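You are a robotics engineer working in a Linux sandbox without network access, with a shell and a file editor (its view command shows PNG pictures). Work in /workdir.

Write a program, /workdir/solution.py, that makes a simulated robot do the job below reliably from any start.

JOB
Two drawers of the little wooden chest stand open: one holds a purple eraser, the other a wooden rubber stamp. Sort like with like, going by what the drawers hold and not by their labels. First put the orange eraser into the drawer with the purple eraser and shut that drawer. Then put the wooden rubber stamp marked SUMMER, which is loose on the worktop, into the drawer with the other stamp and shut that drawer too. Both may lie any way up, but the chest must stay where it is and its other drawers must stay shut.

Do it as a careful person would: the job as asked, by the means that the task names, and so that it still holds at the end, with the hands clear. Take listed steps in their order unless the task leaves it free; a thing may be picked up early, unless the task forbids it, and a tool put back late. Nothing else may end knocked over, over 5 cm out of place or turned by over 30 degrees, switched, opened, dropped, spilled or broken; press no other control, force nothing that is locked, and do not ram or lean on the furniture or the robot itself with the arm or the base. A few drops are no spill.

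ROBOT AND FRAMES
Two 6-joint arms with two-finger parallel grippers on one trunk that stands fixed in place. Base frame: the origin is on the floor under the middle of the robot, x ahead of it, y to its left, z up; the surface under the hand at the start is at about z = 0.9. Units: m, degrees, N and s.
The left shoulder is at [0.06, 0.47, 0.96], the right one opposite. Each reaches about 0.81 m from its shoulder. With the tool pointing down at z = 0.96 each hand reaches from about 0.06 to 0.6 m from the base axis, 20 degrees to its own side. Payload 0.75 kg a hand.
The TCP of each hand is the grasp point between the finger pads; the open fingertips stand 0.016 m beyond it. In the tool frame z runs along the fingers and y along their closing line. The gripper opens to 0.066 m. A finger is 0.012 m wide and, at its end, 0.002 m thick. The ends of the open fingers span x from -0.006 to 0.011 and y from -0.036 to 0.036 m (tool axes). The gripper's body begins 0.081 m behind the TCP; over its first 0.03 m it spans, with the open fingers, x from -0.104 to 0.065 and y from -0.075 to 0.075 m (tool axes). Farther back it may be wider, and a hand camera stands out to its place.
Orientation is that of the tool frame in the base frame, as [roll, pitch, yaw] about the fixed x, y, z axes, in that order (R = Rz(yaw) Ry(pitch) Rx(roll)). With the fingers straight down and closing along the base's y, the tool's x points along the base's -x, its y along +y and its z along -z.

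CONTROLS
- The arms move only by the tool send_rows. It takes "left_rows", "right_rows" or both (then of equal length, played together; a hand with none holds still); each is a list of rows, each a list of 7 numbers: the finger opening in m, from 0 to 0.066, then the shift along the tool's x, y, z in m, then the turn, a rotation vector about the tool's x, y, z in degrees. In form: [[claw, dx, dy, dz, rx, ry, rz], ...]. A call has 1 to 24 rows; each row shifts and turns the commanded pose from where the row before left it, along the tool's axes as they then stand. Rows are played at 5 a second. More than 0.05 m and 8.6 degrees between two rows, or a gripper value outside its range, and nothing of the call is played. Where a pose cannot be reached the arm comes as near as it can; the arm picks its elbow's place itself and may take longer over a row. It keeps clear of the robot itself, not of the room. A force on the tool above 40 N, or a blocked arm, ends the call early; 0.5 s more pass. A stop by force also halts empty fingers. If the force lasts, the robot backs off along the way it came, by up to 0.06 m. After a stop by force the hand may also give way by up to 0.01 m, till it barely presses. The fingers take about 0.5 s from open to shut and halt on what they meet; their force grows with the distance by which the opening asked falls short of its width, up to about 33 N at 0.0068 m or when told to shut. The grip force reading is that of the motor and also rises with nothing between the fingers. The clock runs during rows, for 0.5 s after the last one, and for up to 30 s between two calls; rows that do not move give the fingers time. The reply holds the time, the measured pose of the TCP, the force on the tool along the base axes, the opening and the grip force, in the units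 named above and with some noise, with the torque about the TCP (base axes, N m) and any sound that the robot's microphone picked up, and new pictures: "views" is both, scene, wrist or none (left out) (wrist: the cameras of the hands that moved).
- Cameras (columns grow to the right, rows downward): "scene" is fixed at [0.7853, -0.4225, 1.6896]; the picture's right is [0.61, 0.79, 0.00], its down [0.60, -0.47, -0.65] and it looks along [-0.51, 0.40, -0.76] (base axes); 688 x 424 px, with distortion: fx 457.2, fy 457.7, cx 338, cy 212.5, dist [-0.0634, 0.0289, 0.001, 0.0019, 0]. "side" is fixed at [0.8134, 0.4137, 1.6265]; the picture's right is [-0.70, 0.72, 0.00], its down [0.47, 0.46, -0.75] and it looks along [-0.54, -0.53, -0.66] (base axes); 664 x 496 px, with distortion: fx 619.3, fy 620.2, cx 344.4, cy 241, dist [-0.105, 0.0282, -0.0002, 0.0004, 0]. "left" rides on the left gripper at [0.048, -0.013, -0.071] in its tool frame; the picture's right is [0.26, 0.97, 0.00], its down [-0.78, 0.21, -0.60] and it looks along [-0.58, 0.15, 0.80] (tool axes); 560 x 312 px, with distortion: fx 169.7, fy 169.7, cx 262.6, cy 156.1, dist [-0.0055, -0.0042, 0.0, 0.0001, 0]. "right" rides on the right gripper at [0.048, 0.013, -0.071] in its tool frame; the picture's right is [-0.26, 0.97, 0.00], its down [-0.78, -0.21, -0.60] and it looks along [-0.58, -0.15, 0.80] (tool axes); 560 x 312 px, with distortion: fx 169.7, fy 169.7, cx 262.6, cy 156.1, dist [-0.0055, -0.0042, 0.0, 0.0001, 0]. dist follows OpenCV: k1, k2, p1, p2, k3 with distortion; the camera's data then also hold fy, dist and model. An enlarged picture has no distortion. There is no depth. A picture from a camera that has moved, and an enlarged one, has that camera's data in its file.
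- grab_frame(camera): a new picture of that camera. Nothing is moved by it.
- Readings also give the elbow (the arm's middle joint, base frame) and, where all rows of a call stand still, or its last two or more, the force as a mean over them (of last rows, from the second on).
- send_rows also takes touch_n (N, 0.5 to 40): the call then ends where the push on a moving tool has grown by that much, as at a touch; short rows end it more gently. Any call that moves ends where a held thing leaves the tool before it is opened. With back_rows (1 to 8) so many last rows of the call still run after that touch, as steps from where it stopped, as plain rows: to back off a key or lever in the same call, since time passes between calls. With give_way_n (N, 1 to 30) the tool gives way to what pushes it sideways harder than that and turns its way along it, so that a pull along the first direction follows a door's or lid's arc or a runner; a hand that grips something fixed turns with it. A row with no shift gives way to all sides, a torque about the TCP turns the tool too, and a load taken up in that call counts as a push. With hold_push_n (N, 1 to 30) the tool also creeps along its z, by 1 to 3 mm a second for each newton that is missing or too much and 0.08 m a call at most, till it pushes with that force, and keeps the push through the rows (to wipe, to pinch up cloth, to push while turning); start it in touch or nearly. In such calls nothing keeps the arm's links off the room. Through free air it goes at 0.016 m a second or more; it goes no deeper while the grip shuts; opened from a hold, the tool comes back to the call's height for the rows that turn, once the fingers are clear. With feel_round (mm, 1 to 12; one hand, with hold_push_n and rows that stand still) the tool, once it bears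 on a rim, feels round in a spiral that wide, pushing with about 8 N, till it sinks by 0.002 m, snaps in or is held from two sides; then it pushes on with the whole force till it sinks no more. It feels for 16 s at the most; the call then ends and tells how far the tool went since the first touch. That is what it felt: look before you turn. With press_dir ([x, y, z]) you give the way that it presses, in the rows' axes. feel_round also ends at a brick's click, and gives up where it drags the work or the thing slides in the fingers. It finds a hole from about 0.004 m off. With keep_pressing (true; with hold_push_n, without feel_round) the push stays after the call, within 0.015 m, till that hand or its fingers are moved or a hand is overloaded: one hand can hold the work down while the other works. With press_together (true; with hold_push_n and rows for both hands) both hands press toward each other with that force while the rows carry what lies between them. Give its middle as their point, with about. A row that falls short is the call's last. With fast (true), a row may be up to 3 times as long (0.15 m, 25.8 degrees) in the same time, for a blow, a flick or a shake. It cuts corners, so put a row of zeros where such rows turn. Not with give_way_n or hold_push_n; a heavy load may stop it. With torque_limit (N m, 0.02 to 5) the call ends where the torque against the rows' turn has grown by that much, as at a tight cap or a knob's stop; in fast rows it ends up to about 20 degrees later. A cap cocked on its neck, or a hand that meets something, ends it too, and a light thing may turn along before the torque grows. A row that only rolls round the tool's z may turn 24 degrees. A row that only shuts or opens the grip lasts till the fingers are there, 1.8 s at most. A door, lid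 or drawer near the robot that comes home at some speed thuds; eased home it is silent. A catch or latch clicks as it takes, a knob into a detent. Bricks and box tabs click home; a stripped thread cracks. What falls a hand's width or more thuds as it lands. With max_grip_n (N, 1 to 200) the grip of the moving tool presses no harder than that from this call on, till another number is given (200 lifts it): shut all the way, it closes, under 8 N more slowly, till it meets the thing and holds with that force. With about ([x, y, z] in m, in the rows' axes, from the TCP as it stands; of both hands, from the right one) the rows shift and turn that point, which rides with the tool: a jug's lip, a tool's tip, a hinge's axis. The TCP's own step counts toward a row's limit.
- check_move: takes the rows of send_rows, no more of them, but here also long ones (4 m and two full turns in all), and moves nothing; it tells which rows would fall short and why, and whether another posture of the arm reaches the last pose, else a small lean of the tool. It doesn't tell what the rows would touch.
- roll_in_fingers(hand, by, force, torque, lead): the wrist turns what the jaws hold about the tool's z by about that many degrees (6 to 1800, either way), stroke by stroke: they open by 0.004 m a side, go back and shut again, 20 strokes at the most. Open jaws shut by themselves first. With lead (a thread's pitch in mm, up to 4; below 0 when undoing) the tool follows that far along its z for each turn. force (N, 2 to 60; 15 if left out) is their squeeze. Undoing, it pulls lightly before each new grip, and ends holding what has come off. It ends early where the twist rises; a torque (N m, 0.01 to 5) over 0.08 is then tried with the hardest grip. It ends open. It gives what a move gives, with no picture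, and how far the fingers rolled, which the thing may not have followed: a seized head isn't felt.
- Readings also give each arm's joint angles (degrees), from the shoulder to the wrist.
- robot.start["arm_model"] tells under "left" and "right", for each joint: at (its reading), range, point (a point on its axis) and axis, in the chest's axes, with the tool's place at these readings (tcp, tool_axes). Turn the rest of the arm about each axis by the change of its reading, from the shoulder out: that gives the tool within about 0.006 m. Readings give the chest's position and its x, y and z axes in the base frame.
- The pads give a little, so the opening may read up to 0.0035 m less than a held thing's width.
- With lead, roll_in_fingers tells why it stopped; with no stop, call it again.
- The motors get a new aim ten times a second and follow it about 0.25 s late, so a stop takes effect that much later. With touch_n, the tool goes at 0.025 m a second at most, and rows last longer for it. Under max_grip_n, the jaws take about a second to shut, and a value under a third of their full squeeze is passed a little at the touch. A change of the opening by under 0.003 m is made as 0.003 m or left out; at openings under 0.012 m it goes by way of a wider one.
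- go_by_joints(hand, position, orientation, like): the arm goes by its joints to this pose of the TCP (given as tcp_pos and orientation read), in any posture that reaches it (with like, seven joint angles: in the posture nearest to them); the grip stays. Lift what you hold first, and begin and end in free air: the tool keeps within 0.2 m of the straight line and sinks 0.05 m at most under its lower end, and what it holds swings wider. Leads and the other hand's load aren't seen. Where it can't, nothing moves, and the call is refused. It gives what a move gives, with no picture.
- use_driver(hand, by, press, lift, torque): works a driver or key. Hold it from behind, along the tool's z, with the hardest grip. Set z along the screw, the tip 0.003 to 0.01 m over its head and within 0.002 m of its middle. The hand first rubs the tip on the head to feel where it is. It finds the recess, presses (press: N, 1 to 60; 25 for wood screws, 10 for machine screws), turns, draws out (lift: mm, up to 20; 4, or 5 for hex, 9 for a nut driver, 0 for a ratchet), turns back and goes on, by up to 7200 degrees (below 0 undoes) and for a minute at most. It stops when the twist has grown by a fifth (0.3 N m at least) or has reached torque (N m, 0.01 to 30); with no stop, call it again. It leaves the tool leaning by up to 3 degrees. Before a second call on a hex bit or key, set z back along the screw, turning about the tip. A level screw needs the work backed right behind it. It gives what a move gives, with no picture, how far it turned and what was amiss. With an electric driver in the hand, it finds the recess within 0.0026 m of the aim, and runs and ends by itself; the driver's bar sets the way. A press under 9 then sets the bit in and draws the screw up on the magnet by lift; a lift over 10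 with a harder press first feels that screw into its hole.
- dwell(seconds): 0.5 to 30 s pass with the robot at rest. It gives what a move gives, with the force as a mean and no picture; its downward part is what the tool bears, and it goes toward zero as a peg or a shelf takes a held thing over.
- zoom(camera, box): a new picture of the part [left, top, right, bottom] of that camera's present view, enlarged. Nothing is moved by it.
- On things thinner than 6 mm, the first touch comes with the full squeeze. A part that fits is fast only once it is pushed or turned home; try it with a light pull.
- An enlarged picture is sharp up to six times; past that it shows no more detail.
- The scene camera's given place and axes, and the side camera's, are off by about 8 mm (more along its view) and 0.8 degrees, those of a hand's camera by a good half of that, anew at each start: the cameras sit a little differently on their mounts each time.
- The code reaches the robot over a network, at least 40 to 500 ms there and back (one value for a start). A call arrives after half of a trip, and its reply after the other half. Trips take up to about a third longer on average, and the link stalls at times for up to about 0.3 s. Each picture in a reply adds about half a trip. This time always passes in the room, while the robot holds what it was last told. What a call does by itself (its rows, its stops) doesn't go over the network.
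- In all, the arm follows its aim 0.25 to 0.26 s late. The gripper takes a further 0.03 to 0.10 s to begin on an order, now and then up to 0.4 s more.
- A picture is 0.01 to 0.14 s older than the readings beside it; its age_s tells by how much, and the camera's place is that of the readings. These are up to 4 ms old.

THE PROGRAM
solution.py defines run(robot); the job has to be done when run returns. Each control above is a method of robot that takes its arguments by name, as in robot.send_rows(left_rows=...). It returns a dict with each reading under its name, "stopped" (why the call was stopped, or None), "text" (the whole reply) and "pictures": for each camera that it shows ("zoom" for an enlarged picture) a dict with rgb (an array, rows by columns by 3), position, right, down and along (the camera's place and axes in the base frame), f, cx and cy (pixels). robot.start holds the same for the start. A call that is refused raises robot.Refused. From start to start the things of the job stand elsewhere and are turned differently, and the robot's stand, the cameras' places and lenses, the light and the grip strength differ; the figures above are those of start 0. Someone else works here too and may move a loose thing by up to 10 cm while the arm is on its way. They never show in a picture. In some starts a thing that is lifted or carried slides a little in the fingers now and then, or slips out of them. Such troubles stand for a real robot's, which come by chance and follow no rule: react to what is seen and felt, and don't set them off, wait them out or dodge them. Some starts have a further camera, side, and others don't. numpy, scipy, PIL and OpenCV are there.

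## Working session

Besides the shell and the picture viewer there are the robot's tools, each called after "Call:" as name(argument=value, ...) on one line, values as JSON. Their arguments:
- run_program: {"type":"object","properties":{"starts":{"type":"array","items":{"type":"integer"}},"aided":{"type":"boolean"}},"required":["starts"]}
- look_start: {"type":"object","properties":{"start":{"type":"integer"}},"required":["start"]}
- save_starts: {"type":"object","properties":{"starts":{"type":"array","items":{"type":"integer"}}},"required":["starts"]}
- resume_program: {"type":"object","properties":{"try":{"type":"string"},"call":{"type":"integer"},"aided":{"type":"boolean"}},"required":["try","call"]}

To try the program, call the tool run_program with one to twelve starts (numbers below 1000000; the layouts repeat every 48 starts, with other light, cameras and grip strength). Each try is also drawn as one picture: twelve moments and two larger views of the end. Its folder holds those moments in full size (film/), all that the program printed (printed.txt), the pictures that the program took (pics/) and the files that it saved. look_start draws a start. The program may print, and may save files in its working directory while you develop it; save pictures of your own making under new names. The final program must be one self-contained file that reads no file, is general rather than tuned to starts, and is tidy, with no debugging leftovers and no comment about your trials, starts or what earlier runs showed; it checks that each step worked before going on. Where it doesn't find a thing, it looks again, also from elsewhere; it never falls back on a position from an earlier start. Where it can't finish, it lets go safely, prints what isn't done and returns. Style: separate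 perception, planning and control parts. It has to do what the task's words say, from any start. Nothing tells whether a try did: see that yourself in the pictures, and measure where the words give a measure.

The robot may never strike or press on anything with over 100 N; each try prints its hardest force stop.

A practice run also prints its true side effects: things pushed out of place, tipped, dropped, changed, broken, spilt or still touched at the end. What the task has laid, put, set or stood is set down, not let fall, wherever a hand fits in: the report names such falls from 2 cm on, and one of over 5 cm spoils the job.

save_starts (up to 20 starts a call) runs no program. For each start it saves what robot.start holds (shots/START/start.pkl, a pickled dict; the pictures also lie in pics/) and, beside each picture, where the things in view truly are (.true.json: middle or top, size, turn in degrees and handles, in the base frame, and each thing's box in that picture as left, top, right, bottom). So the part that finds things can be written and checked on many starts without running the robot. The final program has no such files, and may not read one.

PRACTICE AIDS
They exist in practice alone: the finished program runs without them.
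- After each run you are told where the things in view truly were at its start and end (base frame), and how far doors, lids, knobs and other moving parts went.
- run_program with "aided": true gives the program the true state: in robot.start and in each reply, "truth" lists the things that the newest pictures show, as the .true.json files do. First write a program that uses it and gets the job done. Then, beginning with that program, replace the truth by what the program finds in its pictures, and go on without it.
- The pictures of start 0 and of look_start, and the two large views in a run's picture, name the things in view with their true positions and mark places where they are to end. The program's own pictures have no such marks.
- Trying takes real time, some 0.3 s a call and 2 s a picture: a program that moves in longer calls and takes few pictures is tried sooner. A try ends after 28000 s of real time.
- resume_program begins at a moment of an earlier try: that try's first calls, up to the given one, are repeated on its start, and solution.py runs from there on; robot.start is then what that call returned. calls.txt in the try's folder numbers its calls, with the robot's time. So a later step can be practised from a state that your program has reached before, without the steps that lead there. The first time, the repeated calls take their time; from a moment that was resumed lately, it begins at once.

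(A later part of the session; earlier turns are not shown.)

```bash
cd /workdir && cat parts/40_search.py
```

```text
# =============================================================================
# Perception: finding the chest and the things
# =============================================================================

def level_poses(xs, ys, z, headings):
    """All the upright poses at this height with these places and headings."""
    x, y, angle = (a.ravel() for a in np.meshgrid(xs, ys, headings, indexing="ij"))
    return shift(x, y, z) @ turn("z", angle)


def sample(view, picture, pixels, otherwise):
    return np.where(view.free(pixels, 1), picture[view.index(pixels)], otherwise)


def outline_scores(view, likeness, frames, inside, corners, margin):
    """For each pose, how much better a colour fills a shape's outline than a ring round it."""
    seen = inverse(view.frame) @ frames
    compass = turn("z", np.arange(12) * 30)[:, :2, 0]
    hull = view.pixels(carry(seen, corners))
    ring = np.take_along_axis(hull, (hull @ compass.T).argmax(1)[..., None], 1)
    ring = ring + compass * (1.5 + margin * view.f / np.maximum(seen[:, 2, 3], 0.02))[:, None, None]
    ring = np.concatenate([ring, (ring + np.roll(ring, 1, 1)) / 2], 1)
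    fill = sample(view, likeness, view.pixels(carry(seen, inside)), 0.3).mean(1)
    return fill - 1.5 * sample(view, likeness, ring, 0.2).mean(1)


def best_apart(frames, scores, distance, count):
    """The indices of the best poses that lie apart from each other."""
    chosen, left = [], np.ones(len(frames), bool)
    while left.any() and len(chosen) < count:
        chosen.append(np.where(left, scores, -np.inf).argmax())
        left &= np.linalg.norm(frames[:, :3, 3] - frames[chosen[-1], :3, 3], axis=1) > distance
    return chosen


def coloured_places(view, likeness, area, step, z, lift):
    """The places of a grid over an area where the point this high above z shows the colour."""
    places = level_poses(*(np.arange(low, high + step / 2, step) for low, high in area), z, [0])
    seen = carry(inverse(view.frame), places[:, :3, 3] + lift)
    return places[(seen[:, 2] > 0.03) & (sample(view, likeness, view.pixels(seen), 0) > 0.4)]


def chest_candidates(view):
    """Chests with two top drawers open that would explain the wood in the picture, the likeliest first."""
    likeness = view.likeness("wood")
    places = coloured_places(view, likeness, ((0.3, 0.8), (-0.8, 0.8)), 0.012, TABLE_Z, [0.03, 0, Chest.BODY[1, 2]])
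    frames = (places[:, None] @ turn("z", np.arange(-24, 25, 8))).reshape(-1, 4, 4)
    if not len(frames):
        return []
    scores, outs = [], Chest.TRAVEL * (1 - np.eye(3))
    for out in outs:
        parts = [Chest.BODY] + [Chest(np.eye(4), out).drawer_box(k) for k in np.flatnonzero(out)]
        counts = [(3, 6, 2), (3, 3, 1), (3, 3, 1)]
        inside = [box_grid(shrunk(box, 6 * MM), count) for box, count in zip(parts, counts)]
        inside[1][:, 2] = inside[2][:, 2] = Chest.RIM
        corners = np.concatenate([box_corners(box) for box in parts])
        scores.append(outline_scores(view, likeness, frames, np.concatenate(inside), corners, 0.012))
    best, outs = np.max(scores, 0), outs[np.argmax(scores, 0)]
    return [Chest(frames[k], outs[k]) for k in best_apart(frames, best, 0.05, 3) if best[k] > 0.15]


def chest_mask(view, chest):
    mask, frame = np.zeros_like(view.blocked), inverse(view.frame) @ chest.frame
    for box in chest.solids():
        cv2.fillConvexPoly(mask, view.outline(carry(frame, box_corners(shrunk(box, -2 * MM)))), 1)
    return mask > 0


def thing_likeness(view, thing, chest):
    """Where the picture has a thing's colour, with the print filled in. The chest counts neither for nor against."""
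    size = 1 + 2 * int(1.5 * MM * view.f / (view.frame[2, 3] - TABLE_Z) + 0.5)
    likeness = cv2.morphologyEx(view.likeness(thing.colour), cv2.MORPH_CLOSE, np.ones((size, size)))
    return np.where(chest_mask(view, chest), np.float32(0.2), likeness)


def thing_scores(view, likeness, thing, frames):
    inside, corners = box_grid(thing.coloured, (5, 3, 2)), box_corners(thing.coloured)
    return outline_scores(view, likeness, frames, inside, corners, 6 * MM)


def thing_candidates(view, thing, chest, area, pitch):
    """Poses of a thing at this pitch on the worktop that would explain its colour in a view, the likeliest first."""
    likeness, resting = thing_likeness(view, thing, chest), thing.resting(turn("y", pitch))
    x, _, z = carry(resting, thing.coloured).mean(0)
    places = coloured_places(view, cv2.blur(likeness, (3, 3)), area, 5 * MM, TABLE_Z, z * UP)
    turned = turn("z", np.arange(0, 180, 12)) @ shift(-x) @ resting
    frames = (places[:, None] @ turned).reshape(-1, 4, 4)
    if not len(frames):
        return []
    parts = np.array_split(frames, len(frames) // 20000 + 1)
    scores = np.concatenate([thing_scores(view, likeness, thing, part) for part in parts])
    return [frames[k] for k in best_apart(frames, scores, 0.04, 4) if scores[k] > 0.25]


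def area_round(frame, reach):
    return frame[:2, 3, None] + [-reach, reach]


def on_worktop(frame):
    return frame[2, 3] < TABLE_Z + Chest.BOTTOM


FIRM = ((0, 0, 0), (0, 0, 0))
MOVABLE = ((0.3, 0.3, 40), (100, 100, 0.3))            # where a loose thing lay is no guide to a camera's own place


def find_chest(camera):
    """The chest, from wherever it shows in this camera's view; or None."""
    for rough in chest_candidates(camera.look()):
        view, loose = camera.look(rough.corners(0.04)), ((0, 0, 8), (20, 20, 0))
        outs = sorted(Chest.TRAVEL * (1 - np.eye(3)), key=lambda out: np.abs(out - rough.out).sum())
        trials = [Chest(frame, out) for frame in (pose(rough.frame[:3, 3]), rough.frame) for out in outs]
        fits = [camera.fitter(view, chest.shape(), chest.frame, loose).best(300) for chest in trials]
        fit, chest = max(zip(fits, trials), key=lambda pair: pair[0].count * pair[0].share)
        if fit.share > 0.4 and fit.count > 100:
            return Chest(camera.learn(view, fit, chest.frame, loose), chest.out)
    return None


def register(camera, view, chest, hidden=None, loose=FIRM):
    """Corrects the camera's belief and a loose chest's place by its edges in a view; tells if they were found."""
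    spread = camera.spread
    for doubt in (1, 9):
        camera.spread = spread * doubt
        fit = camera.fitter(view, chest.shape(), chest.frame, loose, hidden=hidden).best(300)
        if fit.share > 0.42 and fit.count > 40:
            chest.frame = camera.learn(view, fit, chest.frame, loose)
            return True
    camera.spread = spread
    return False


def borne_out(fit, marks, share):
    """Whether enough of a thing's marks and edges show."""
    return fit.count > 28 and fit.marks > marks and fit.share > max(share, 1.12 - fit.marks)


def fit_thing(camera, view, thing, chest, frames, loose, marks):
    """The pose of a thing on the worktop near one of these, as the camera learns from it; or None."""
    hidden = view.behind(chest.frame, chest.solids())
    fits = [(camera.fitter(view, thing.shape, frame, loose, hidden=hidden).best(150), frame) for frame in frames]
    fits = [(fit, frame) for fit, frame in fits if borne_out(fit, marks, 0.5) or borne_out(fit, 0.95, 0.35)]
    return camera.learn(view, *max(fits, key=lambda pair: pair[0].merit), MOVABLE) if fits else None


def ways_to_rest(thing, frame, pitch):
    """The poses in which a thing can rest at this pitch on the worktop, with its coloured part as in this pose."""
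    pitched = turn("y", pitch)
    x = carry(pitched, thing.coloured)[:, 0].mean()
    level = frame @ inverse(pitched) @ shift(x)
    flat = shift(*level[:2, 3], TABLE_Z) @ turn("z", heading(level))
    turns = turn("z", [0, 30, -30] if thing.symmetric else np.arange(0, 360, 45))
    return [flat @ way @ shift(-x) @ thing.resting(pitched @ rest) for rest in thing.rests for way in turns]


def find_thing(camera, view, thing, chest, area, pitches):
    """The pose of a thing that rests at one of these pitches anywhere in an area of the worktop; or None."""
    for rough in thing_candidates(view, thing, chest, area, 0):
        close, guesses = camera.look(carry(rough, box_corners(thing.box(0.03)))), []
        for pitch in pitches:
            for frame in thing_candidates(close, thing, chest, area_round(rough, 0.04), pitch)[:1]:
                guesses += ways_to_rest(thing, frame, pitch)
        found = fit_thing(camera, close, thing, chest, guesses, ((0.3, 0.3, 10), (5, 5, 0.3)), marks=0.66)
        if found is not None:
            return found
    return None


def find_again(camera, thing, chest, frame, loose):
    """The pose of a thing that lay within some mm and degrees of this one; or None."""
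    view = camera.look(carry(frame, box_corners(thing.box(0.02 + 2 * loose * MM))))
    if not on_worktop(frame):
        return find_in_drawer(view, thing, chest, [(frame, ((2, 2, 2), (1.5, 1.5, 1)))], marks=0.45)
    return fit_thing(camera, view, thing, chest, [frame], ((0.3, 0.3, loose), (loose, loose, 0.3)), marks=0.45)


def fit_in_drawer(view, thing, chest, frame, loose, starts=150):
    """A thing's fit near a pose in a drawer, in a view that has been corrected by the chest."""
    into_view, hidden = inverse(view.frame), view.behind(chest.frame, chest.solids(hollow=True))
    ways = twist_map(into_view) @ freedom(pose(frame[:3, 3]), *loose)
    return Fitter(view, thing.shape, into_view @ frame, ways, hidden, dark_ground=False).best(starts)


def has_room(thing, frame, chest, others):
    """Whether a thing in this pose touches the chest or one of the other things, and reaches into none of them."""
    core = box_grid(thing.box(-3 * MM), (9, 5, 3))
    return -0.5 < Room(chest, others, hollow=True).distance(frame[None], core)[0] < 8


def find_in_drawer(view, thing, chest, guesses, others=(), marks=0.6):
    """The pose of a thing that lies in a drawer; or None. A guess is a pose and how loosely it is known."""
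    fits = [fit_in_drawer(view, thing, chest, frame, loose) for frame, loose in guesses]
    fits = [fit for fit in fits if borne_out(fit, marks, 0.33)]
    least = 0.65 * max((fit.merit for fit in fits), default=0)
    fits = [fit for fit in fits if fit.merit > least and has_room(thing, view.frame @ fit.frame, chest, others)]
    return view.frame @ max(fits, key=lambda fit: fit.merit).frame if fits else None


def find_tumbled(views, thing, chest, column, others):
    """The pose of a thing that has fallen into a drawer, as two or more of these views bear it out; or None."""
    def agreed(frame):
        fits = []
        for view in 2 * views:
            fits.append(fit_in_drawer(view, thing, chest, frame, ((2.5, 2.5, 2.5), (1.5, 1.5, 1.5)), 20))
            if borne_out(fits[-1], 0.45, 0.4):
                frame = view.frame @ fits[-1].frame
        fits = fits[len(views):]
        sure = sum(borne_out(fit, 0.6, 0.5) for fit in fits) >= 2 and has_room(thing, frame, chest, others)
        return sure * sum(fit.merit for fit in fits), frame

    guesses, found = tumbled_poses(thing, chest, column), []
    for view in views:
        fits = [fit_in_drawer(view, thing, chest, guess, ((12, 12, 12), (13, 13, 4)), 100) for guess in guesses]
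        fits.sort(key=lambda fit: -fit.merit)
        frames = [view.frame @ fit.frame for fit in fits if borne_out(fit, 0.45, 0.4)]
        found += [agreed(frame) for frame in [frame for frame in frames if has_room(thing, frame, chest, others)][:6]]
    merit, frame = max(found, key=lambda pair: pair[0], default=(0, None))
    return frame if merit > 0 else None


def find_clutter(view, chest):
    """A function of points on the worktop: how likely it is that something lies there. The bare worktop is dark."""
    light = view.smooth.mean(2)
    before = carry(chest.frame, box_grid([(-0.25, -0.25, 0), (-0.1, 0.25, 0)], (10, 30, 1)))
    bare = np.median(light[view.index(view.project(before))])
    picture = ramp(light, 1.5 * bare + 20, 2 * bare + 40)
    return lambda points: sample(view, picture, view.project(points), 0.5)


def find_held(camera, view, thing, guesses, hidden):
    """A held thing's pose in the tool frame, or None: near the first guess, unless it clearly shows elsewhere."""
    def fit(held, slide):
        ways = freedom(tips, (1, 4 * slide, 1.5), (2 * slide, 1, 1.5 * slide))
        fitter = Fitter(view, thing.shape, inverse(camera.mount) @ held, ways, hidden, dark_ground=False)
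        return fitter.best(150 * slide)

    tips = inverse(camera.mount) @ pose(Gripper.TIP)
    near = fit(guesses[0], 1)
    best = max([fit(held, 4) for held in guesses], key=lambda fit: fit.merit)
    if near.merit > 0.87 * best.merit:
        best = near
    return camera.mount @ best.frame if best.share > 0.5 and best.count > 30 else None


def label_out(view, chest, column, drop, farthest):
    """How far before the chest a drawer's label shows, which is paler than the wood round it; and how clearly."""
    outs = np.arange(-4 * MM, farthest, 0.25 * MM)
    ys = Chest.COLUMNS[column] + np.linspace(-0.9, 0.9, 21) * Chest.LABEL_HALF
    zs = Chest.LABEL_Z[:, None] - drop + np.array([[-0.8, 0.8], [0.8, -0.8]]) * MM
    points = np.stack(np.broadcast_arrays(-outs[:, None, None, None], ys, zs[..., None]), -1)
    pixels = view.project(carry(chest.frame, points.reshape(-1, 3))).reshape(len(outs), 2, 2, len(ys), 2)
    outside, inside = np.moveaxis(view.between_pixels(view.warmth(), pixels), 2, 0)
    shown = view.free(pixels).all(2)
    contrasts = (np.clip(10 * (outside - inside), -1, 1) * shown).sum(2) / (shown.sum(2) + 4)
    clearness = np.sqrt(np.maximum(contrasts, 0).prod(1))
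    return outs[np.argmax(clearness)], clearness.max()


def drawer_out(view, chest, column):
    """How far a top drawer stands out, if possible as against the shut one below it; or None if it doesn't show."""
    out, clearness = label_out(view, chest, column, 0, Chest.TRAVEL + 6 * MM)
    zero, zero_clearness = label_out(view, chest, column, Chest.ROW_PITCH, 4 * MM)
    return max(out - zero * (zero_clearness > 0.5), 0) if clearness > 0.35 else None


def follow_chest(camera, view, chest, column):
    """Corrects the chest's place after a push on a drawer, without going by that drawer; tells whether it was found."""
    swept = shrunk(chest.with_out(column, chest.out[column] + Chest.KNOB_LENGTH).drawer_box(column), -2 * MM)
    body = chest.with_out(column, 0)
    found = register(camera, view, body, view.behind(chest.frame, [swept]), ((0, 0, 2), (4, 3, 0)))
    chest.frame = body.frame
    return found


def resident_guesses(thing, chest, column):
    """Guesses at a thing that lies across a drawer's floor, from front to back."""
    xs = np.arange(Chest.WALL - chest.out[column] + thing.half[1], 0.01, 0.014)
    headings = [90] if thing.symmetric else [90, -90]
    frames = chest.frame @ level_poses(xs, [Chest.COLUMNS[column]], Chest.FLOOR + thing.half[2], headings)
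    return [(frame, ((0.1, 0.1, 5), (7, 3, 0.3))) for frame in frames]


def release_guesses(thing, frame):
    """Guesses at a thing that was let go in this pose in a drawer: leaning on something, or flat on its floor."""
    guesses = []
    for way in turn("z", heading(frame) + np.array([0, 14, -14])):
        flat = shift(*frame[:2, 3], TABLE_Z + Chest.FLOOR) @ way
        guesses += [(flat @ thing.resting(rest), ((0.5, 0.5, 6), (5, 5, 0.4))) for rest in thing.rests]
    return guesses + [(shift(z=-sunk) @ frame, ((8, 8, 8), (4, 4, 3))) for sunk in (4 * MM, 9 * MM)]


def tumbled_poses(thing, chest, column):
    """Poses of a thing that has fallen into the middle of a drawer: every way round, flat, leaning or on end."""
    middle = chest.frame @ shift(-chest.out[column] / 2, Chest.COLUMNS[column], Chest.FLOOR)
    ways = range(0, 180 if thing.symmetric else 360, 30)
    turns = [turn("z", way) @ turn("y", lean)
             for lean in range(-90, 91, 30) for way in ways if abs(lean) < 90 or way < 90]
    return [middle @ thing.resting(turned @ rest) for turned in turns for rest in thing.rests]


def find_residents(view, chest):
    """What the two open drawers hold: for each of the two things its drawer and its pose; or None."""
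    def purple(column):
        low, high = chest.drawer_box(column)
        layer = box_grid([(*low[:2], Chest.FLOOR + 0.012), (*high[:2], Chest.FLOOR + 0.012)], (30, 30, 1))
        return sample(view, likeness, view.project(carry(chest.frame, layer)), 0).mean()

    likeness = view.likeness("purple")
    plain, coloured = sorted(np.argsort(chest.out)[1:], key=purple)
    if purple(coloured) < 0.03 + 2 * purple(plain):
        return None
    found = {thing: (column, find_in_drawer(view, thing, chest, resident_guesses(thing, chest, column)))
             for thing, column in ((PURPLE_ERASER, coloured), (OTHER_STAMP, plain))}
    return found if all(frame is not None for _, frame in found.values()) else None
```

```bash
cd /workdir && cat parts/70_job.py
```

```text
# =============================================================================
# The job
# =============================================================================

class Hold:
    """A thing in a hand. held is its pose in the tool frame, and taken what that was at first."""

    def __init__(self, arm, thing, frame, roll):
        self.arm, self.thing, self.grasp = arm, thing, Grasp(thing, roll)
        self.held = self.taken = inverse(arm.tool) @ frame

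    @property
    def grip(self):
        """The tool's pose in the thing's frame, turned as for the grasp."""
        return inverse(self.held @ self.grasp.roll)

    @property
    def frame(self):
        return self.arm.tool @ self.held

    def is_gripped(self):
        return -5 * MM < self.arm.width - 2 * self.grasp.half[1] < 4 * MM


class Knob:
    """A drawer's knob in a hand, while a camera watches the chest. stood is the place where the chest belongs."""

    def __init__(self, arm, camera, chest, column, stood):
        self.arm, self.camera, self.chest, self.column, self.stood = arm, camera, chest, column, stood
        self.out = chest.out[column]
        self.home = shift(self.out) @ inverse(chest.frame) @ arm.tool

    @property
    def creep(self):
        """How far the chest is out of its place at the knob, along its own axes."""
        knob = np.array([-self.out - Chest.KNOB_LENGTH, Chest.COLUMNS[self.column], Chest.KNOB_Z])
        return carry(inverse(self.stood) @ self.chest.frame, [knob])[0] - knob

    def push(self, start, end, ahead, down, step):
        """Takes the drawer from standing out so far to so far, on the knob's own line, with about these forces."""
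        start, end = (self.chest.frame @ shift(-out, -self.creep[1]) @ self.home for out in (start, end))
        self.arm.push(start, end, self.chest.frame[:3, :3] @ [ahead, 0, -down], step)

    def watch(self):
        follow_chest(self.camera, self.camera.look(self.chest.corners(0.03)), self.chest, self.column)
        self.out = self.home[0, 3] - (inverse(self.chest.frame) @ self.arm.tool)[0, 3]
        self.chest.out[self.column] = np.clip(self.out, 0, Chest.TRAVEL)

    def draw_back(self, within=2.5 * MM):
        """Draws the chest back to its place, taking some of its weight so that it comes sooner than the drawer."""
        for _ in range(3):
            creep = self.creep
            if np.linalg.norm(creep) < within:
                break
            force = self.stood[:3, :3] @ (1.5 * UP - 2.5 * unit(creep))
            self.arm.push(self.arm.tool, self.stood @ shift(-self.out) @ self.home, force, 2 * MM)
            self.watch()
            if self.creep[0] > creep[0] - 1 * MM and self.out < Chest.TRAVEL - 5 * MM:
                break

    def push_home(self, moment):
        """Pushes the drawer home in strokes, till it resists or the chest begins to give.

        The chest is light, so the hand bears down on it, with a moment about its front edge too small to tip it.
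        """
        lead, crept, resistance = 0, [self.creep[0]], [np.inf]
        for _ in range(12):
            goal = max(self.out - 0.02, 6 * MM) if self.out > 9 * MM else min(self.out, 0) - 1.5 * MM
            down = min(moment / (max(self.out, 0) + 0.013), 12)
            self.push(self.out - lead, goal - lead, 3.5, down, 4 * MM if goal > 0 else 0.6 * MM)
            self.watch()
            crept.append(self.creep[0])
            resistance.append(-self.arm.force @ self.stood[:3, 0])
            if crept[-1] > crept[0] + 8 * MM:
                self.draw_back()
                raise Setback("the chest slid with the drawer")
            slid = crept[-1] - crept[-2]
            if goal < 0 and (resistance[-1] > resistance[-2] + 3 or slid > 0.8 * MM or self.out < -2.5 * MM):
                break
            lead = np.clip(lead + self.out - goal, -4 * MM, 4 * MM)
            moment += 0.1 * (slid > 2.5 * MM and moment < 0.65)
        self.push(self.out - lead - 0.5 * MM, self.out - lead - 0.6 * MM, 2.7, 0, 1 * MM)
        self.watch()


class Job:
    WORKTOP = (0.15, 0.72)
    TRIES = 18

    def __init__(self, robot):
        self.refused = robot.Refused
        self.arms = {hand: Arm(robot, hand) for hand in HANDS}
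        self.cameras = {hand: HandCamera(robot, arm) for hand, arm in self.arms.items()}
        self.fixed = [FixedCamera(robot, name) for name in robot.start["pictures"] if name not in HANDS]
        self.chest = None
        self.first_sights = {}                         # the chest's first pose in the frame of each fixed camera
        self.residents = {}                            # what lay in the drawers: its column and its pose in the chest
        self.places = {}                               # the pose of each loose thing that is known to lie somewhere
        self.handled = set()                           # the things that a hand has had
        self.misses = 0                                # sightings that were of no use; other cameras then look first
        self.attempt = 0                               # how often the present step has been tried before
        self.clutter = None                            # see find_clutter
        self.hold = None
        self.released = None                           # the pose in which a thing was let go in a drawer, till checked
        self.active = None                             # the arm that isn't parked
        self.way_back = []                             # poses that lead it out of a tight place, the last one first

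    # ---- moving ----

    def things(self, without=None):
        """The things whose places are known, with their poses."""
        residents = [(thing, self.chest.frame @ local) for thing, (_, local) in self.residents.items()]
        return residents + [(thing, frame) for thing, frame in self.places.items() if thing is not without]

    def room(self, without=None):
        return Room(self.chest, self.things(without), self.clutter)

    def travel(self, arm, tool, without=None):
        """Takes an arm through free air, after parking the other one."""
        if self.active not in (None, arm):
            self.park()
        load = np.zeros((0, 3))
        if self.hold:
            load = carry(self.hold.held, box_frame_points(self.hold.thing.box(), 8 * MM))
        route = plan_route(arm.kinematics, self.room(without), arm.joints, arm.kinematics.inverse(tool),
                           max(arm.opening, arm.width), load)
        if route is None:
            raise Setback("no free way was found")
        self.active = arm
        arm.follow(route, 0.02 if self.hold else 0.035)

    def park(self):
        if self.active:
            self.travel(self.active, pose(self.active.nominal.shoulder + [0.2, 0, 0.2]) @ turn("y", -10) @ DOWN)
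            self.active = None

    def enter(self, arm, tool, step=0.01):
        """Goes straight into a tight place, and remembers the way back."""
        self.way_back.append(arm.tool)
        arm.line(tool, step)

    def withdraw(self):
        while self.way_back:
            self.active.line(self.way_back.pop())

    def point_at(self, target, distance, lean, azimuth, arms=None):
        """Brings a hand's camera to look at a place; gives the camera."""
        plans = {arm: plan_look(arm.kinematics, self.room(), target, distance, lean, azimuth)
                 for arm in arms or self.arms.values()}
        arm = max(plans, key=lambda arm: plans[arm][0] + 2 * (arm is self.active))
        if plans[arm][0] < -20:
            raise Setback("no hand can look there")
        arm.opening = Gripper.OPEN
        self.travel(arm, plans[arm][1])
        return self.cameras[arm.hand]

    def persist(self, step, *arguments):
        """Tries a step till it works, getting clear after each setback."""
        for attempt in range(self.TRIES):
            self.attempt = attempt
            try:
                if attempt:
                    self.recover()
                return step(*arguments)
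            except (Setback, self.refused) as setback:
                print(f"Trying again: {setback}.")
                reason = setback
        raise Failure(reason)

    def recover(self):
        if self.hold and not self.hold.is_gripped():
            self.hold = None
        if self.active:
            self.withdraw()
            self.active.reset_aim()

    # ---- looking ----

    def prepare(self, arm):
        """Finds the hand's camera on its mount, with the fingers held up against the room's far side."""
        self.active = arm
        arm.reset_aim()
        for azimuth in (-20, 0, -35, 20):
            arm.opening = Gripper.OPEN
            self.travel(arm, shift(0.45, 0.33 * arm.side, 1.2) @ turn("z", azimuth * arm.side) @ turn("y", -65) @ DOWN)
            if self.cameras[arm.hand].find_mount():
                break
        self.park()

    def viewpoints(self, skip=0):
        """Cameras to search with, one after the other: the fixed ones, then the hands' from several places.

        The first few are put off to the end.
        """
        places = [((0.42, y, TABLE_Z), 0.27, 28, 0) for y in (0.1, -0.2, 0.4, -0.55, 0.7)]
        if self.chest:
            before = carry(self.chest.frame, [(-0.06, 0, 0)])[0]
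            places = [(before, 0.2, 55, azimuth) for azimuth in (0, 50, -50)] + places
        sources = self.fixed + places
        for source in sources[skip:] + sources[:skip]:
            try:
                if source in self.fixed:
                    self.park()
                yield source if source in self.fixed else self.point_at(*source)
            except Setback:
                self.recover()

    def survey(self):
        for camera in self.viewpoints():
            self.chest = find_chest(camera)
            if self.chest:
                break
        else:
            raise Failure("the chest wasn't found")
        self.persist(self.inspect)
        self.persist(self.park)
        for camera in self.fixed:
            if register(camera, camera.look(self.chest.corners(0.03)), self.chest):
                self.first_sights[camera] = inverse(camera.frame) @ self.chest.frame

    def glance(self, things):
        """Notes what the fixed cameras show of these things, and of anything else that lies before the chest."""
        self.park()
        for camera in self.fixed[::-1]:
            for thing in things:
                frame = None if thing in self.places else self.search_worktop(camera, thing, 0.45)
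                if frame is not None:
                    self.places[thing] = frame
        camera = self.fixed[0]
        register(camera, camera.look(self.chest.corners(0.04)), self.chest)
        self.clutter = find_clutter(camera.look(), self.chest)

    def inspect(self):
        """Sees how far the drawers stand out and what they hold."""
        middle = carry(self.chest.frame, [(-0.03, Chest.COLUMNS[np.argsort(self.chest.out)[1:]].mean(), 0.08)])[0]
        camera = self.point_at(middle, 0.15, (47, 40, 55)[self.attempt % 3], (0, 25, -25, 0)[self.attempt % 4])
        view = camera.look(self.chest.corners(0.02))
        if not register(camera, view, self.chest):
            raise Setback("the chest doesn't show well")
        outs = [drawer_out(view, self.chest, column) for column in range(3)]
        self.chest.out = [old if new is None else new for old, new in zip(self.chest.out, outs)]
        view = camera.look(np.concatenate([self.chest.corners(0.01, k) for k in np.argsort(self.chest.out)[1:]]))
        register(camera, view, self.chest)
        residents = find_residents(view, self.chest)
        if not residents:
            raise Setback("what the drawers hold doesn't show well")
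        for thing, (column, frame) in residents.items():
            self.residents[thing] = column, inverse(self.chest.frame) @ frame

    def search_worktop(self, camera, thing, reach):
        """Looks for a thing on the worktop, this far to either side of the chest; gives its pose or None."""
        register(camera, camera.look(self.chest.corners(0.04)), self.chest)
        area = (self.WORKTOP, self.chest.frame[1, 3] + np.array([-reach, reach]))
        may_stand = thing in self.handled and thing.is_stout
        return find_thing(camera, camera.look(), thing, self.chest, area, (0, 90) if may_stand else (0,))

    def drawer_views(self, column):
        """Views into an open drawer from above and from either side, one after the other."""
        for lean, azimuth in ((12, 0), (35, 60), (35, -60)):
            camera = self.point_at(self.chest.corners(0, column).mean(0), 0.12, lean, azimuth)
            view = camera.look(self.chest.corners(0.025, column))
            if register(camera, view, self.chest):
                yield view

    def sightings(self, thing):
        """What look after look shows of a thing: from where the hand is, about the chest, in the drawers, all over."""
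        if self.active:
            yield self.search_worktop(self.cameras[self.active.hand], thing, 0.45)
        for reach in (0.45, 0.9):
            for count, camera in enumerate(self.viewpoints(self.misses // 2 % 5), 1):
                yield self.search_worktop(camera, thing, reach)
                if count == len(self.fixed) and thing in self.handled:
                    for column, _ in self.residents.values():
                        yield find_tumbled(list(self.drawer_views(column)), thing, self.chest, column, self.things())

    def locate(self, thing):
        for frame in self.sightings(thing):
            if frame is not None:
                return frame
        raise Failure(f"the {thing.name} wasn't found")

    def sight(self, arm, thing, goal, loose):
        """Looks again at a thing from close by, and at the chest if that is near the thing or the hand's goal."""
        camera, frame = self.cameras[arm.hand], self.places.pop(thing)
        points = np.r_[carry(frame, thing.corners), carry(goal, Room.BODY_POINTS)]
        if Room(self.chest).distance(np.eye(4)[None], points)[0] < 49:
            register(camera, camera.look(self.chest.corners(0.02)), self.chest)
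        frame = find_again(camera, thing, self.chest, frame, loose)
        if frame is None:
            self.misses += 1
            raise Setback(f"the {thing.name} isn't where it was")
        self.places[thing] = frame

    def check_grip(self):
        if not self.hold.is_gripped():
            raise Setback(f"the {self.hold.thing.name} isn't in the hand")

    def look_past_hold(self, points):
        """Corrects the holding arm by the chest's edges about these points; tells whether they were found."""
        camera = self.cameras[self.hold.arm.hand]
        view = camera.look(points)
        return register(camera, view, self.chest, view.behind(self.hold.frame, [self.hold.thing.box(2 * MM)]))

    def watch_hold(self):
        """Looks at the held thing; gives how far it is seen to have slid in the fingers."""
        self.check_grip()
        hold, camera = self.hold, self.cameras[self.hold.arm.hand]
< truncated lines 308-325 >
...urn max(((*plan(arm.kinematics), arm) for arm in self.arms.values()), key=lambda result: result[0])

    def choose_grasp(self, thing):
        """The way to take a thing that suits how it lies."""
        frame, room = self.places[thing], self.room(thing)
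        grasps = [Grasp(thing, roll, (18 if on_worktop(frame) else 8) * MM) for roll in thing.uprights(frame)]
        scores = [self.best_arm(lambda kin: plan_taking(kin, room, grasp, frame @ grasp.roll))[0] for grasp in grasps]
        return grasps[np.argmax(scores)]

    def plan_pick(self, thing, resident, grasp, may_stage):
        """The arm, the grasp and its row for the next move of a thing, and where to set it down first, if at all.

        If need be, it is first taken by its ends. Gives None if no hand can take it where it lies.
        """
        frame, room, berth = self.places[thing], self.room(thing), self.berth(resident, grasp.half)
        score, row, arm = self.best_arm(lambda kin: plan_stowing(kin, room, grasp, berth, frame @ grasp.roll))
        direct = (arm, grasp, row, None) if score >= -3 else None
        if direct and (score >= 2.5 or not may_stage):
            return direct
        ideal, last_row, last_arm = self.best_arm(lambda kin: plan_stowing(kin, room, grasp, berth, None))
        if ideal < -3 and not direct:
            raise Failure(f"no hand can take the {thing.name} to its drawer")

        def again(spots):
            return grasp.either_way(last_arm.kinematics, room, spots @ grasp.roll, grasp.tools(last_row[None]))[0]

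        plan, least = direct, min(score - ideal, -3) if direct else -9
        if ideal > score + 0.8 or not direct:
            firsts = [(grasp, 0)]
            if on_worktop(frame) and not direct:
                firsts.append((Grasp(thing, grasp.roll @ turn("z", 90)), 4))
            for first, handicap in firsts:
                if least < -handicap:
                    value, spot, row, arm = self.best_arm(
                        lambda kin: plan_staging(kin, room, self.chest, first, frame, again))
                    if value - handicap > least:
                        plan, least = (arm, first, row, spot), value - handicap
        return plan

    def approach(self, arm, thing, tool):
        """Goes straight to a thing, looking at it on the way. tool gives the goal by what is known of it."""
        self.travel(arm, backed(tool(), STAND_OFF))
        self.sight(arm, thing, tool(), 8)
        self.enter(arm, backed(tool(), 0.028), 0.015)
        arm.settle(backed(tool(), 0.028), 2 * MM)
        self.sight(arm, thing, tool(), 3)
        if arm.miss(backed(tool(), 0.028)) > 8 * MM:
            raise Setback(f"the {thing.name} has moved")
        self.enter(arm, tool(), 0.006)
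        arm.settle(tool(), 1.5 * MM)

    def pick(self, thing, arm, grasp, row):
        roll, room, grip = grasp.roll, self.room(thing), grasp.tools(row[None])
        planned, flip = grasp.either_way(arm.kinematics, room, (self.places[thing] @ roll)[None], grip)

        def tool():
            frame = self.places[thing] @ roll @ flip
            if grasp.on_level(arm.kinematics, room, frame, frame @ grip)[0] < planned[0] - 3:
                raise Setback(f"the {thing.name} lies otherwise than it seemed to")
            return (frame @ grip)[0]

        arm.opening = grasp.opening
        self.approach(arm, thing, tool)
        arm.grip(0)
        self.handled.add(thing)
        hold = Hold(arm, thing, self.places.pop(thing), roll @ flip[0])
        if not hold.is_gripped():
            arm.grip(grasp.opening)
            raise Setback(f"the fingers missed the {thing.name}")
        self.hold = hold
        lifted = shift(z=3 * MM) @ arm.tool
        drawn_out = pose(0.06 * grasp.way_out(room, hold.frame @ hold.grasp.roll, arm.tool)) @ lifted
        self.way_back = [drawn_out, blend(lifted, drawn_out, 0.1)]
        self.withdraw()

    def drag(self, thing, grasp):
        """Draws a thing that the fingers can't get round out from the chest, by pressing on its top."""
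        frame, room = self.places[thing] @ grasp.roll, self.room(thing)
        score, grip, way, arm = self.best_arm(lambda kinematics: plan_drag(kinematics, room, self.chest, grasp, frame))
        if score < -14 or not on_worktop(frame):
            del self.places[thing]
            self.misses += 1
            raise Setback(f"no hand can get at the {thing.name}")

        def tool():
            pressing = self.places[thing] @ grasp.roll @ grip
            if room.hand(pressing[None], 0)[0] < min(room.hand((frame @ grip)[None], 0)[0] - 2, 4):
                raise Setback(f"the {thing.name} lies otherwise than it seemed to")
            return shift(z=2 * MM) @ pressing

        arm.opening = 0
        self.approach(arm, thing, tool)
        start, force = shift(z=-2 * MM) @ tool(), -7 * UP
        self.places[thing] = way @ self.places[thing]
        arm.push(shift(z=2 * MM) @ start, start, force, 2 * MM)
        arm.push(start, way @ start, force, 5 * MM)
        self.way_back = [backed(shift(z=0.01) @ arm.tool, 0.04), shift(z=0.01) @ arm.tool]
        self.withdraw()
        self.sight(arm, thing, arm.tool, 8)

    def let_go(self, opening):
        hold, self.hold = self.hold, None
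        hold.arm.grip(opening)
        self.places[hold.thing] = hold.frame
        self.withdraw()

    def set_down(self, spot=None):
        """Sets the held thing down on the free worktop."""
        hold, arm, grasp = self.hold, self.hold.arm, self.hold.grasp
        if spot is None:
            spot = plan_spot(arm.kinematics, self.room(), self.chest, grasp, lambda x: hold.grip, [], lambda x, f: 0)[1]
        self.travel(arm, pose(0.045 * grasp.way_out(self.room(), spot, spot @ hold.grip)) @ spot @ hold.grip)
        self.watch_hold()
        self.look_past_hold(None)
        tool = shift(z=2.5 * MM) @ spot @ hold.grip
        self.enter(arm, tool, 0.006)
        arm.settle(tool, 2 * MM)
        self.let_go(grasp.opening)
        self.places[hold.thing] = spot @ inverse(grasp.roll)

    def lower(self, berth, row):
        """Lowers the held thing to its place in a drawer, looking at every stage; tells whether it got there.

        If the thing slides in the fingers, the hand goes back up.
        """
        hold, arm = self.hold, self.hold.arm
        drawer, rise = self.chest.corners(0.025, berth.column), berth.rise(berth.poses(row[None]))[0]
        over_rim = rise - berth.HEADROOM

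        def tool(height):
            return berth.tool(arm.kinematics, row, height, hold.grip)

        for height, step, within in ((rise, 0.01, 3 * MM), (over_rim, 0.005, 1.1 * MM), (over_rim / 2, 0.005, 1.3 * MM),
                                     (0, 0.005, 1.3 * MM)):
            arm.line(tool(height), step)
            self.way_back[1:] = [shift(z=rise - height) @ arm.tool]
            if height > 0 and self.watch_hold() > 2.5 * MM:
                arm.line(self.way_back.pop())
                return False
            if not self.look_past_hold(drawer) and height >= over_rim:
                raise Setback("the drawer doesn't show well")
            arm.settle(tool(height), within)
            if arm.miss(tool(height)) > 4 * MM:
                raise Setback("the hand didn't come to its place at the drawer")
        self.check_grip()
        self.way_back = [tool(rise), shift(z=over_rim) @ arm.tool]
        return True

    def put_in(self, resident):
        """Takes the held thing over the resident's drawer from the front, lowers it and lets go."""
        hold, arm, row = self.hold, self.hold.arm, None
        berth = self.berth(resident, hold.grasp.half)
        self.watch_hold()
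        for _ in range(6):
            score, row = plan_release(arm.kinematics, self.room(), berth, hold.grip, row)
            if score < -2:
                break
            if not self.way_back:
                rise = berth.rise(berth.poses(row[None]))[0]
                self.travel(arm, shift(-0.08) @ berth.tool(arm.kinematics, row, rise + 0.01, hold.grip))
                self.way_back = [arm.tool]
                slid = self.watch_hold()
                self.look_past_hold(self.chest.corners(0.025, berth.column))
                if slid > 2.5 * MM:
                    self.way_back, row = [], None
                    continue
            if self.lower(berth, row):
                self.released = hold.frame
                return self.let_go(berth.release)
        self.withdraw()
        self.set_down()
        raise Setback(f"the {hold.thing.name} sat badly in the hand")

    def is_stowed(self, thing, frame, column):
        return self.chest.holds(column, carry(frame, box_corners(thing.box(-0.6 * MM))))

    def look_after_release(self, thing, column):
        """Notes the pose of a thing that was let go in a drawer, if a view shows it lying well inside."""
        guesses, self.released = release_guesses(thing, self.released), None
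        self.places.pop(thing, None)
        for view in self.drawer_views(column):
            frame = find_in_drawer(view, thing, self.chest, guesses, self.things())
            if frame is not None and self.is_stowed(thing, frame, column):
                self.places[thing] = frame
                return

    def fetch(self, thing, resident, may_stage):
        """Takes a thing into a hand, or else moves it to where it is easier to take."""
        grasp = self.choose_grasp(thing)
        plan = self.plan_pick(thing, resident, grasp, may_stage)
        if plan is None:
            return self.drag(thing, grasp)
        arm, grasp, row, spot = plan
        self.pick(thing, arm, grasp, row)
        if spot is not None:
            self.set_down(spot)

    def stow(self, thing, resident):
        """Goes on till the thing is seen to lie in the resident's drawer."""
        column = self.residents[resident][0]
        for round_ in range(5):
            if self.hold:
                self.put_in(resident)
            if self.released is not None:
                self.look_after_release(thing, column)
            if thing not in self.places:
                self.places[thing] = self.locate(thing)
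            if self.is_stowed(thing, self.places[thing], column):
                return
            self.fetch(thing, resident, may_stage=round_ == 0)
        raise Setback(f"the {thing.name} isn't in its drawer")

    # ---- shutting ----

    def measure_drawer(self, column):
        """Looks how far a drawer stands out."""
        front = carry(self.chest.frame, [(-self.chest.out[column], Chest.COLUMNS[column], Chest.KNOB_Z)])[0]
        for lean, azimuth in ((42, 0), (52, 30), (52, -30)):
            camera = self.point_at(front, 0.09, lean, azimuth)
            if follow_chest(camera, camera.look(self.chest.corners(0.02)), self.chest, column):
                view = camera.look(self.chest.corners(0.01, column))
                follow_chest(camera, view, self.chest, column)
                out = drawer_out(view, self.chest, column)
                if out is not None:
                    self.chest.out[column] = out
                    return out
        raise Setback("the drawer's front doesn't show well")

    def take_knob(self, column):
        """Grips a drawer's knob; gives the arm."""
        plans = {arm: plan_push(arm.kinematics, self.chest, column, Chest.KNOB_OPENING) for arm in self.arms.values()}
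        arm = max(plans, key=lambda arm: plans[arm][0] + 0.5 * (arm is self.active))
        if plans[arm][0] < -3:
            raise Failure("no hand can take the drawer's knob")
        camera, grip = self.cameras[arm.hand], shift(-self.chest.out[column]) @ plans[arm][1]
        arm.opening = Chest.KNOB_OPENING
        self.travel(arm, backed(self.chest.frame @ grip, 0.04))
        if not register(camera, camera.look(self.chest.corners(0.02)), self.chest):
            raise Setback("the chest doesn't show well")
        self.enter(arm, self.chest.frame @ grip)
        arm.settle(self.chest.frame @ grip, 1.5 * MM)
        arm.grip(0)
        if abs(arm.width - 2 * Chest.KNOB_RADIUS) > 4 * MM:
            arm.grip(Chest.KNOB_OPENING)
            raise Setback("the fingers missed the knob")
        return arm

    def watcher(self, arm):
        """A camera that sees the chest past this arm, and where the chest stood at first by that camera."""
        for camera, sight in self.first_sights.items():
            if register(camera, camera.look(self.chest.corners(0.03)), self.chest):
                eye, ray = camera.frame[:3, 3], camera.frame[:3, :3] @ sight[:3, 3]
                return camera, pose(eye + ray * (TABLE_Z - eye[2]) / ray[2]) @ turn("z", heading(camera.frame @ sight))
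        return self.cameras[arm.hand], self.chest.frame

    def shut(self, column):
        """Shuts a drawer, keeping the chest in its place, and sees that it is shut."""
        allowed = Chest.SHUT * (1 if self.attempt < 3 else 2)
        if self.measure_drawer(column) > allowed:
            arm = self.take_knob(column)
            try:
                camera, stood = self.watcher(arm)
                knob = Knob(arm, camera, self.chest, column, stood)
                knob.draw_back()
                if knob.creep[0] > 0.025:
                    raise Failure("the drawer can't be shut without moving the chest")
                knob.push_home(min(0.5 + 0.1 * self.attempt, 0.8))
                knob.draw_back((3.5 + 2 * self.attempt) * MM)
            finally:
                arm.grip(Chest.KNOB_OPENING)
                self.way_back = [backed(arm.tool, 0.04)]
            self.withdraw()
            if self.measure_drawer(column) > allowed:
                raise Setback("the drawer isn't shut")

    # ---- the whole ----

    def run(self):
        steps = [(ORANGE_ERASER, PURPLE_ERASER), (LOOSE_STAMP, OTHER_STAMP)]
        left = [text for thing, resident in steps
                for text in (f"put the {thing.name} with the {resident.name}", f"shut the {resident.name}'s drawer")]
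        try:
            for arm in self.arms.values():
                self.prepare(arm)
            self.survey()
            for k, (thing, resident) in enumerate(steps):
                self.persist(self.glance, [loose for loose, _ in steps[k:]])
                self.persist(self.stow, thing, resident)
                print("Done:", left.pop(0))
                self.places.clear()
                self.persist(self.shut, self.residents.pop(resident)[0])
                print("Done:", left.pop(0))
        except Exception as failure:                   # whatever it is, the hands have to get clear
            print(f"Giving up: {failure}. Not done: {'; '.join(left)}.")
        try:
            self.persist(self.finish)
        except Failure as failure:
            print(f"The hands aren't parked: {failure}.")

    def finish(self):
        self.recover()
        if self.hold:
            self.set_down()
        self.park()


def run(robot):
    Job(robot).run()
```

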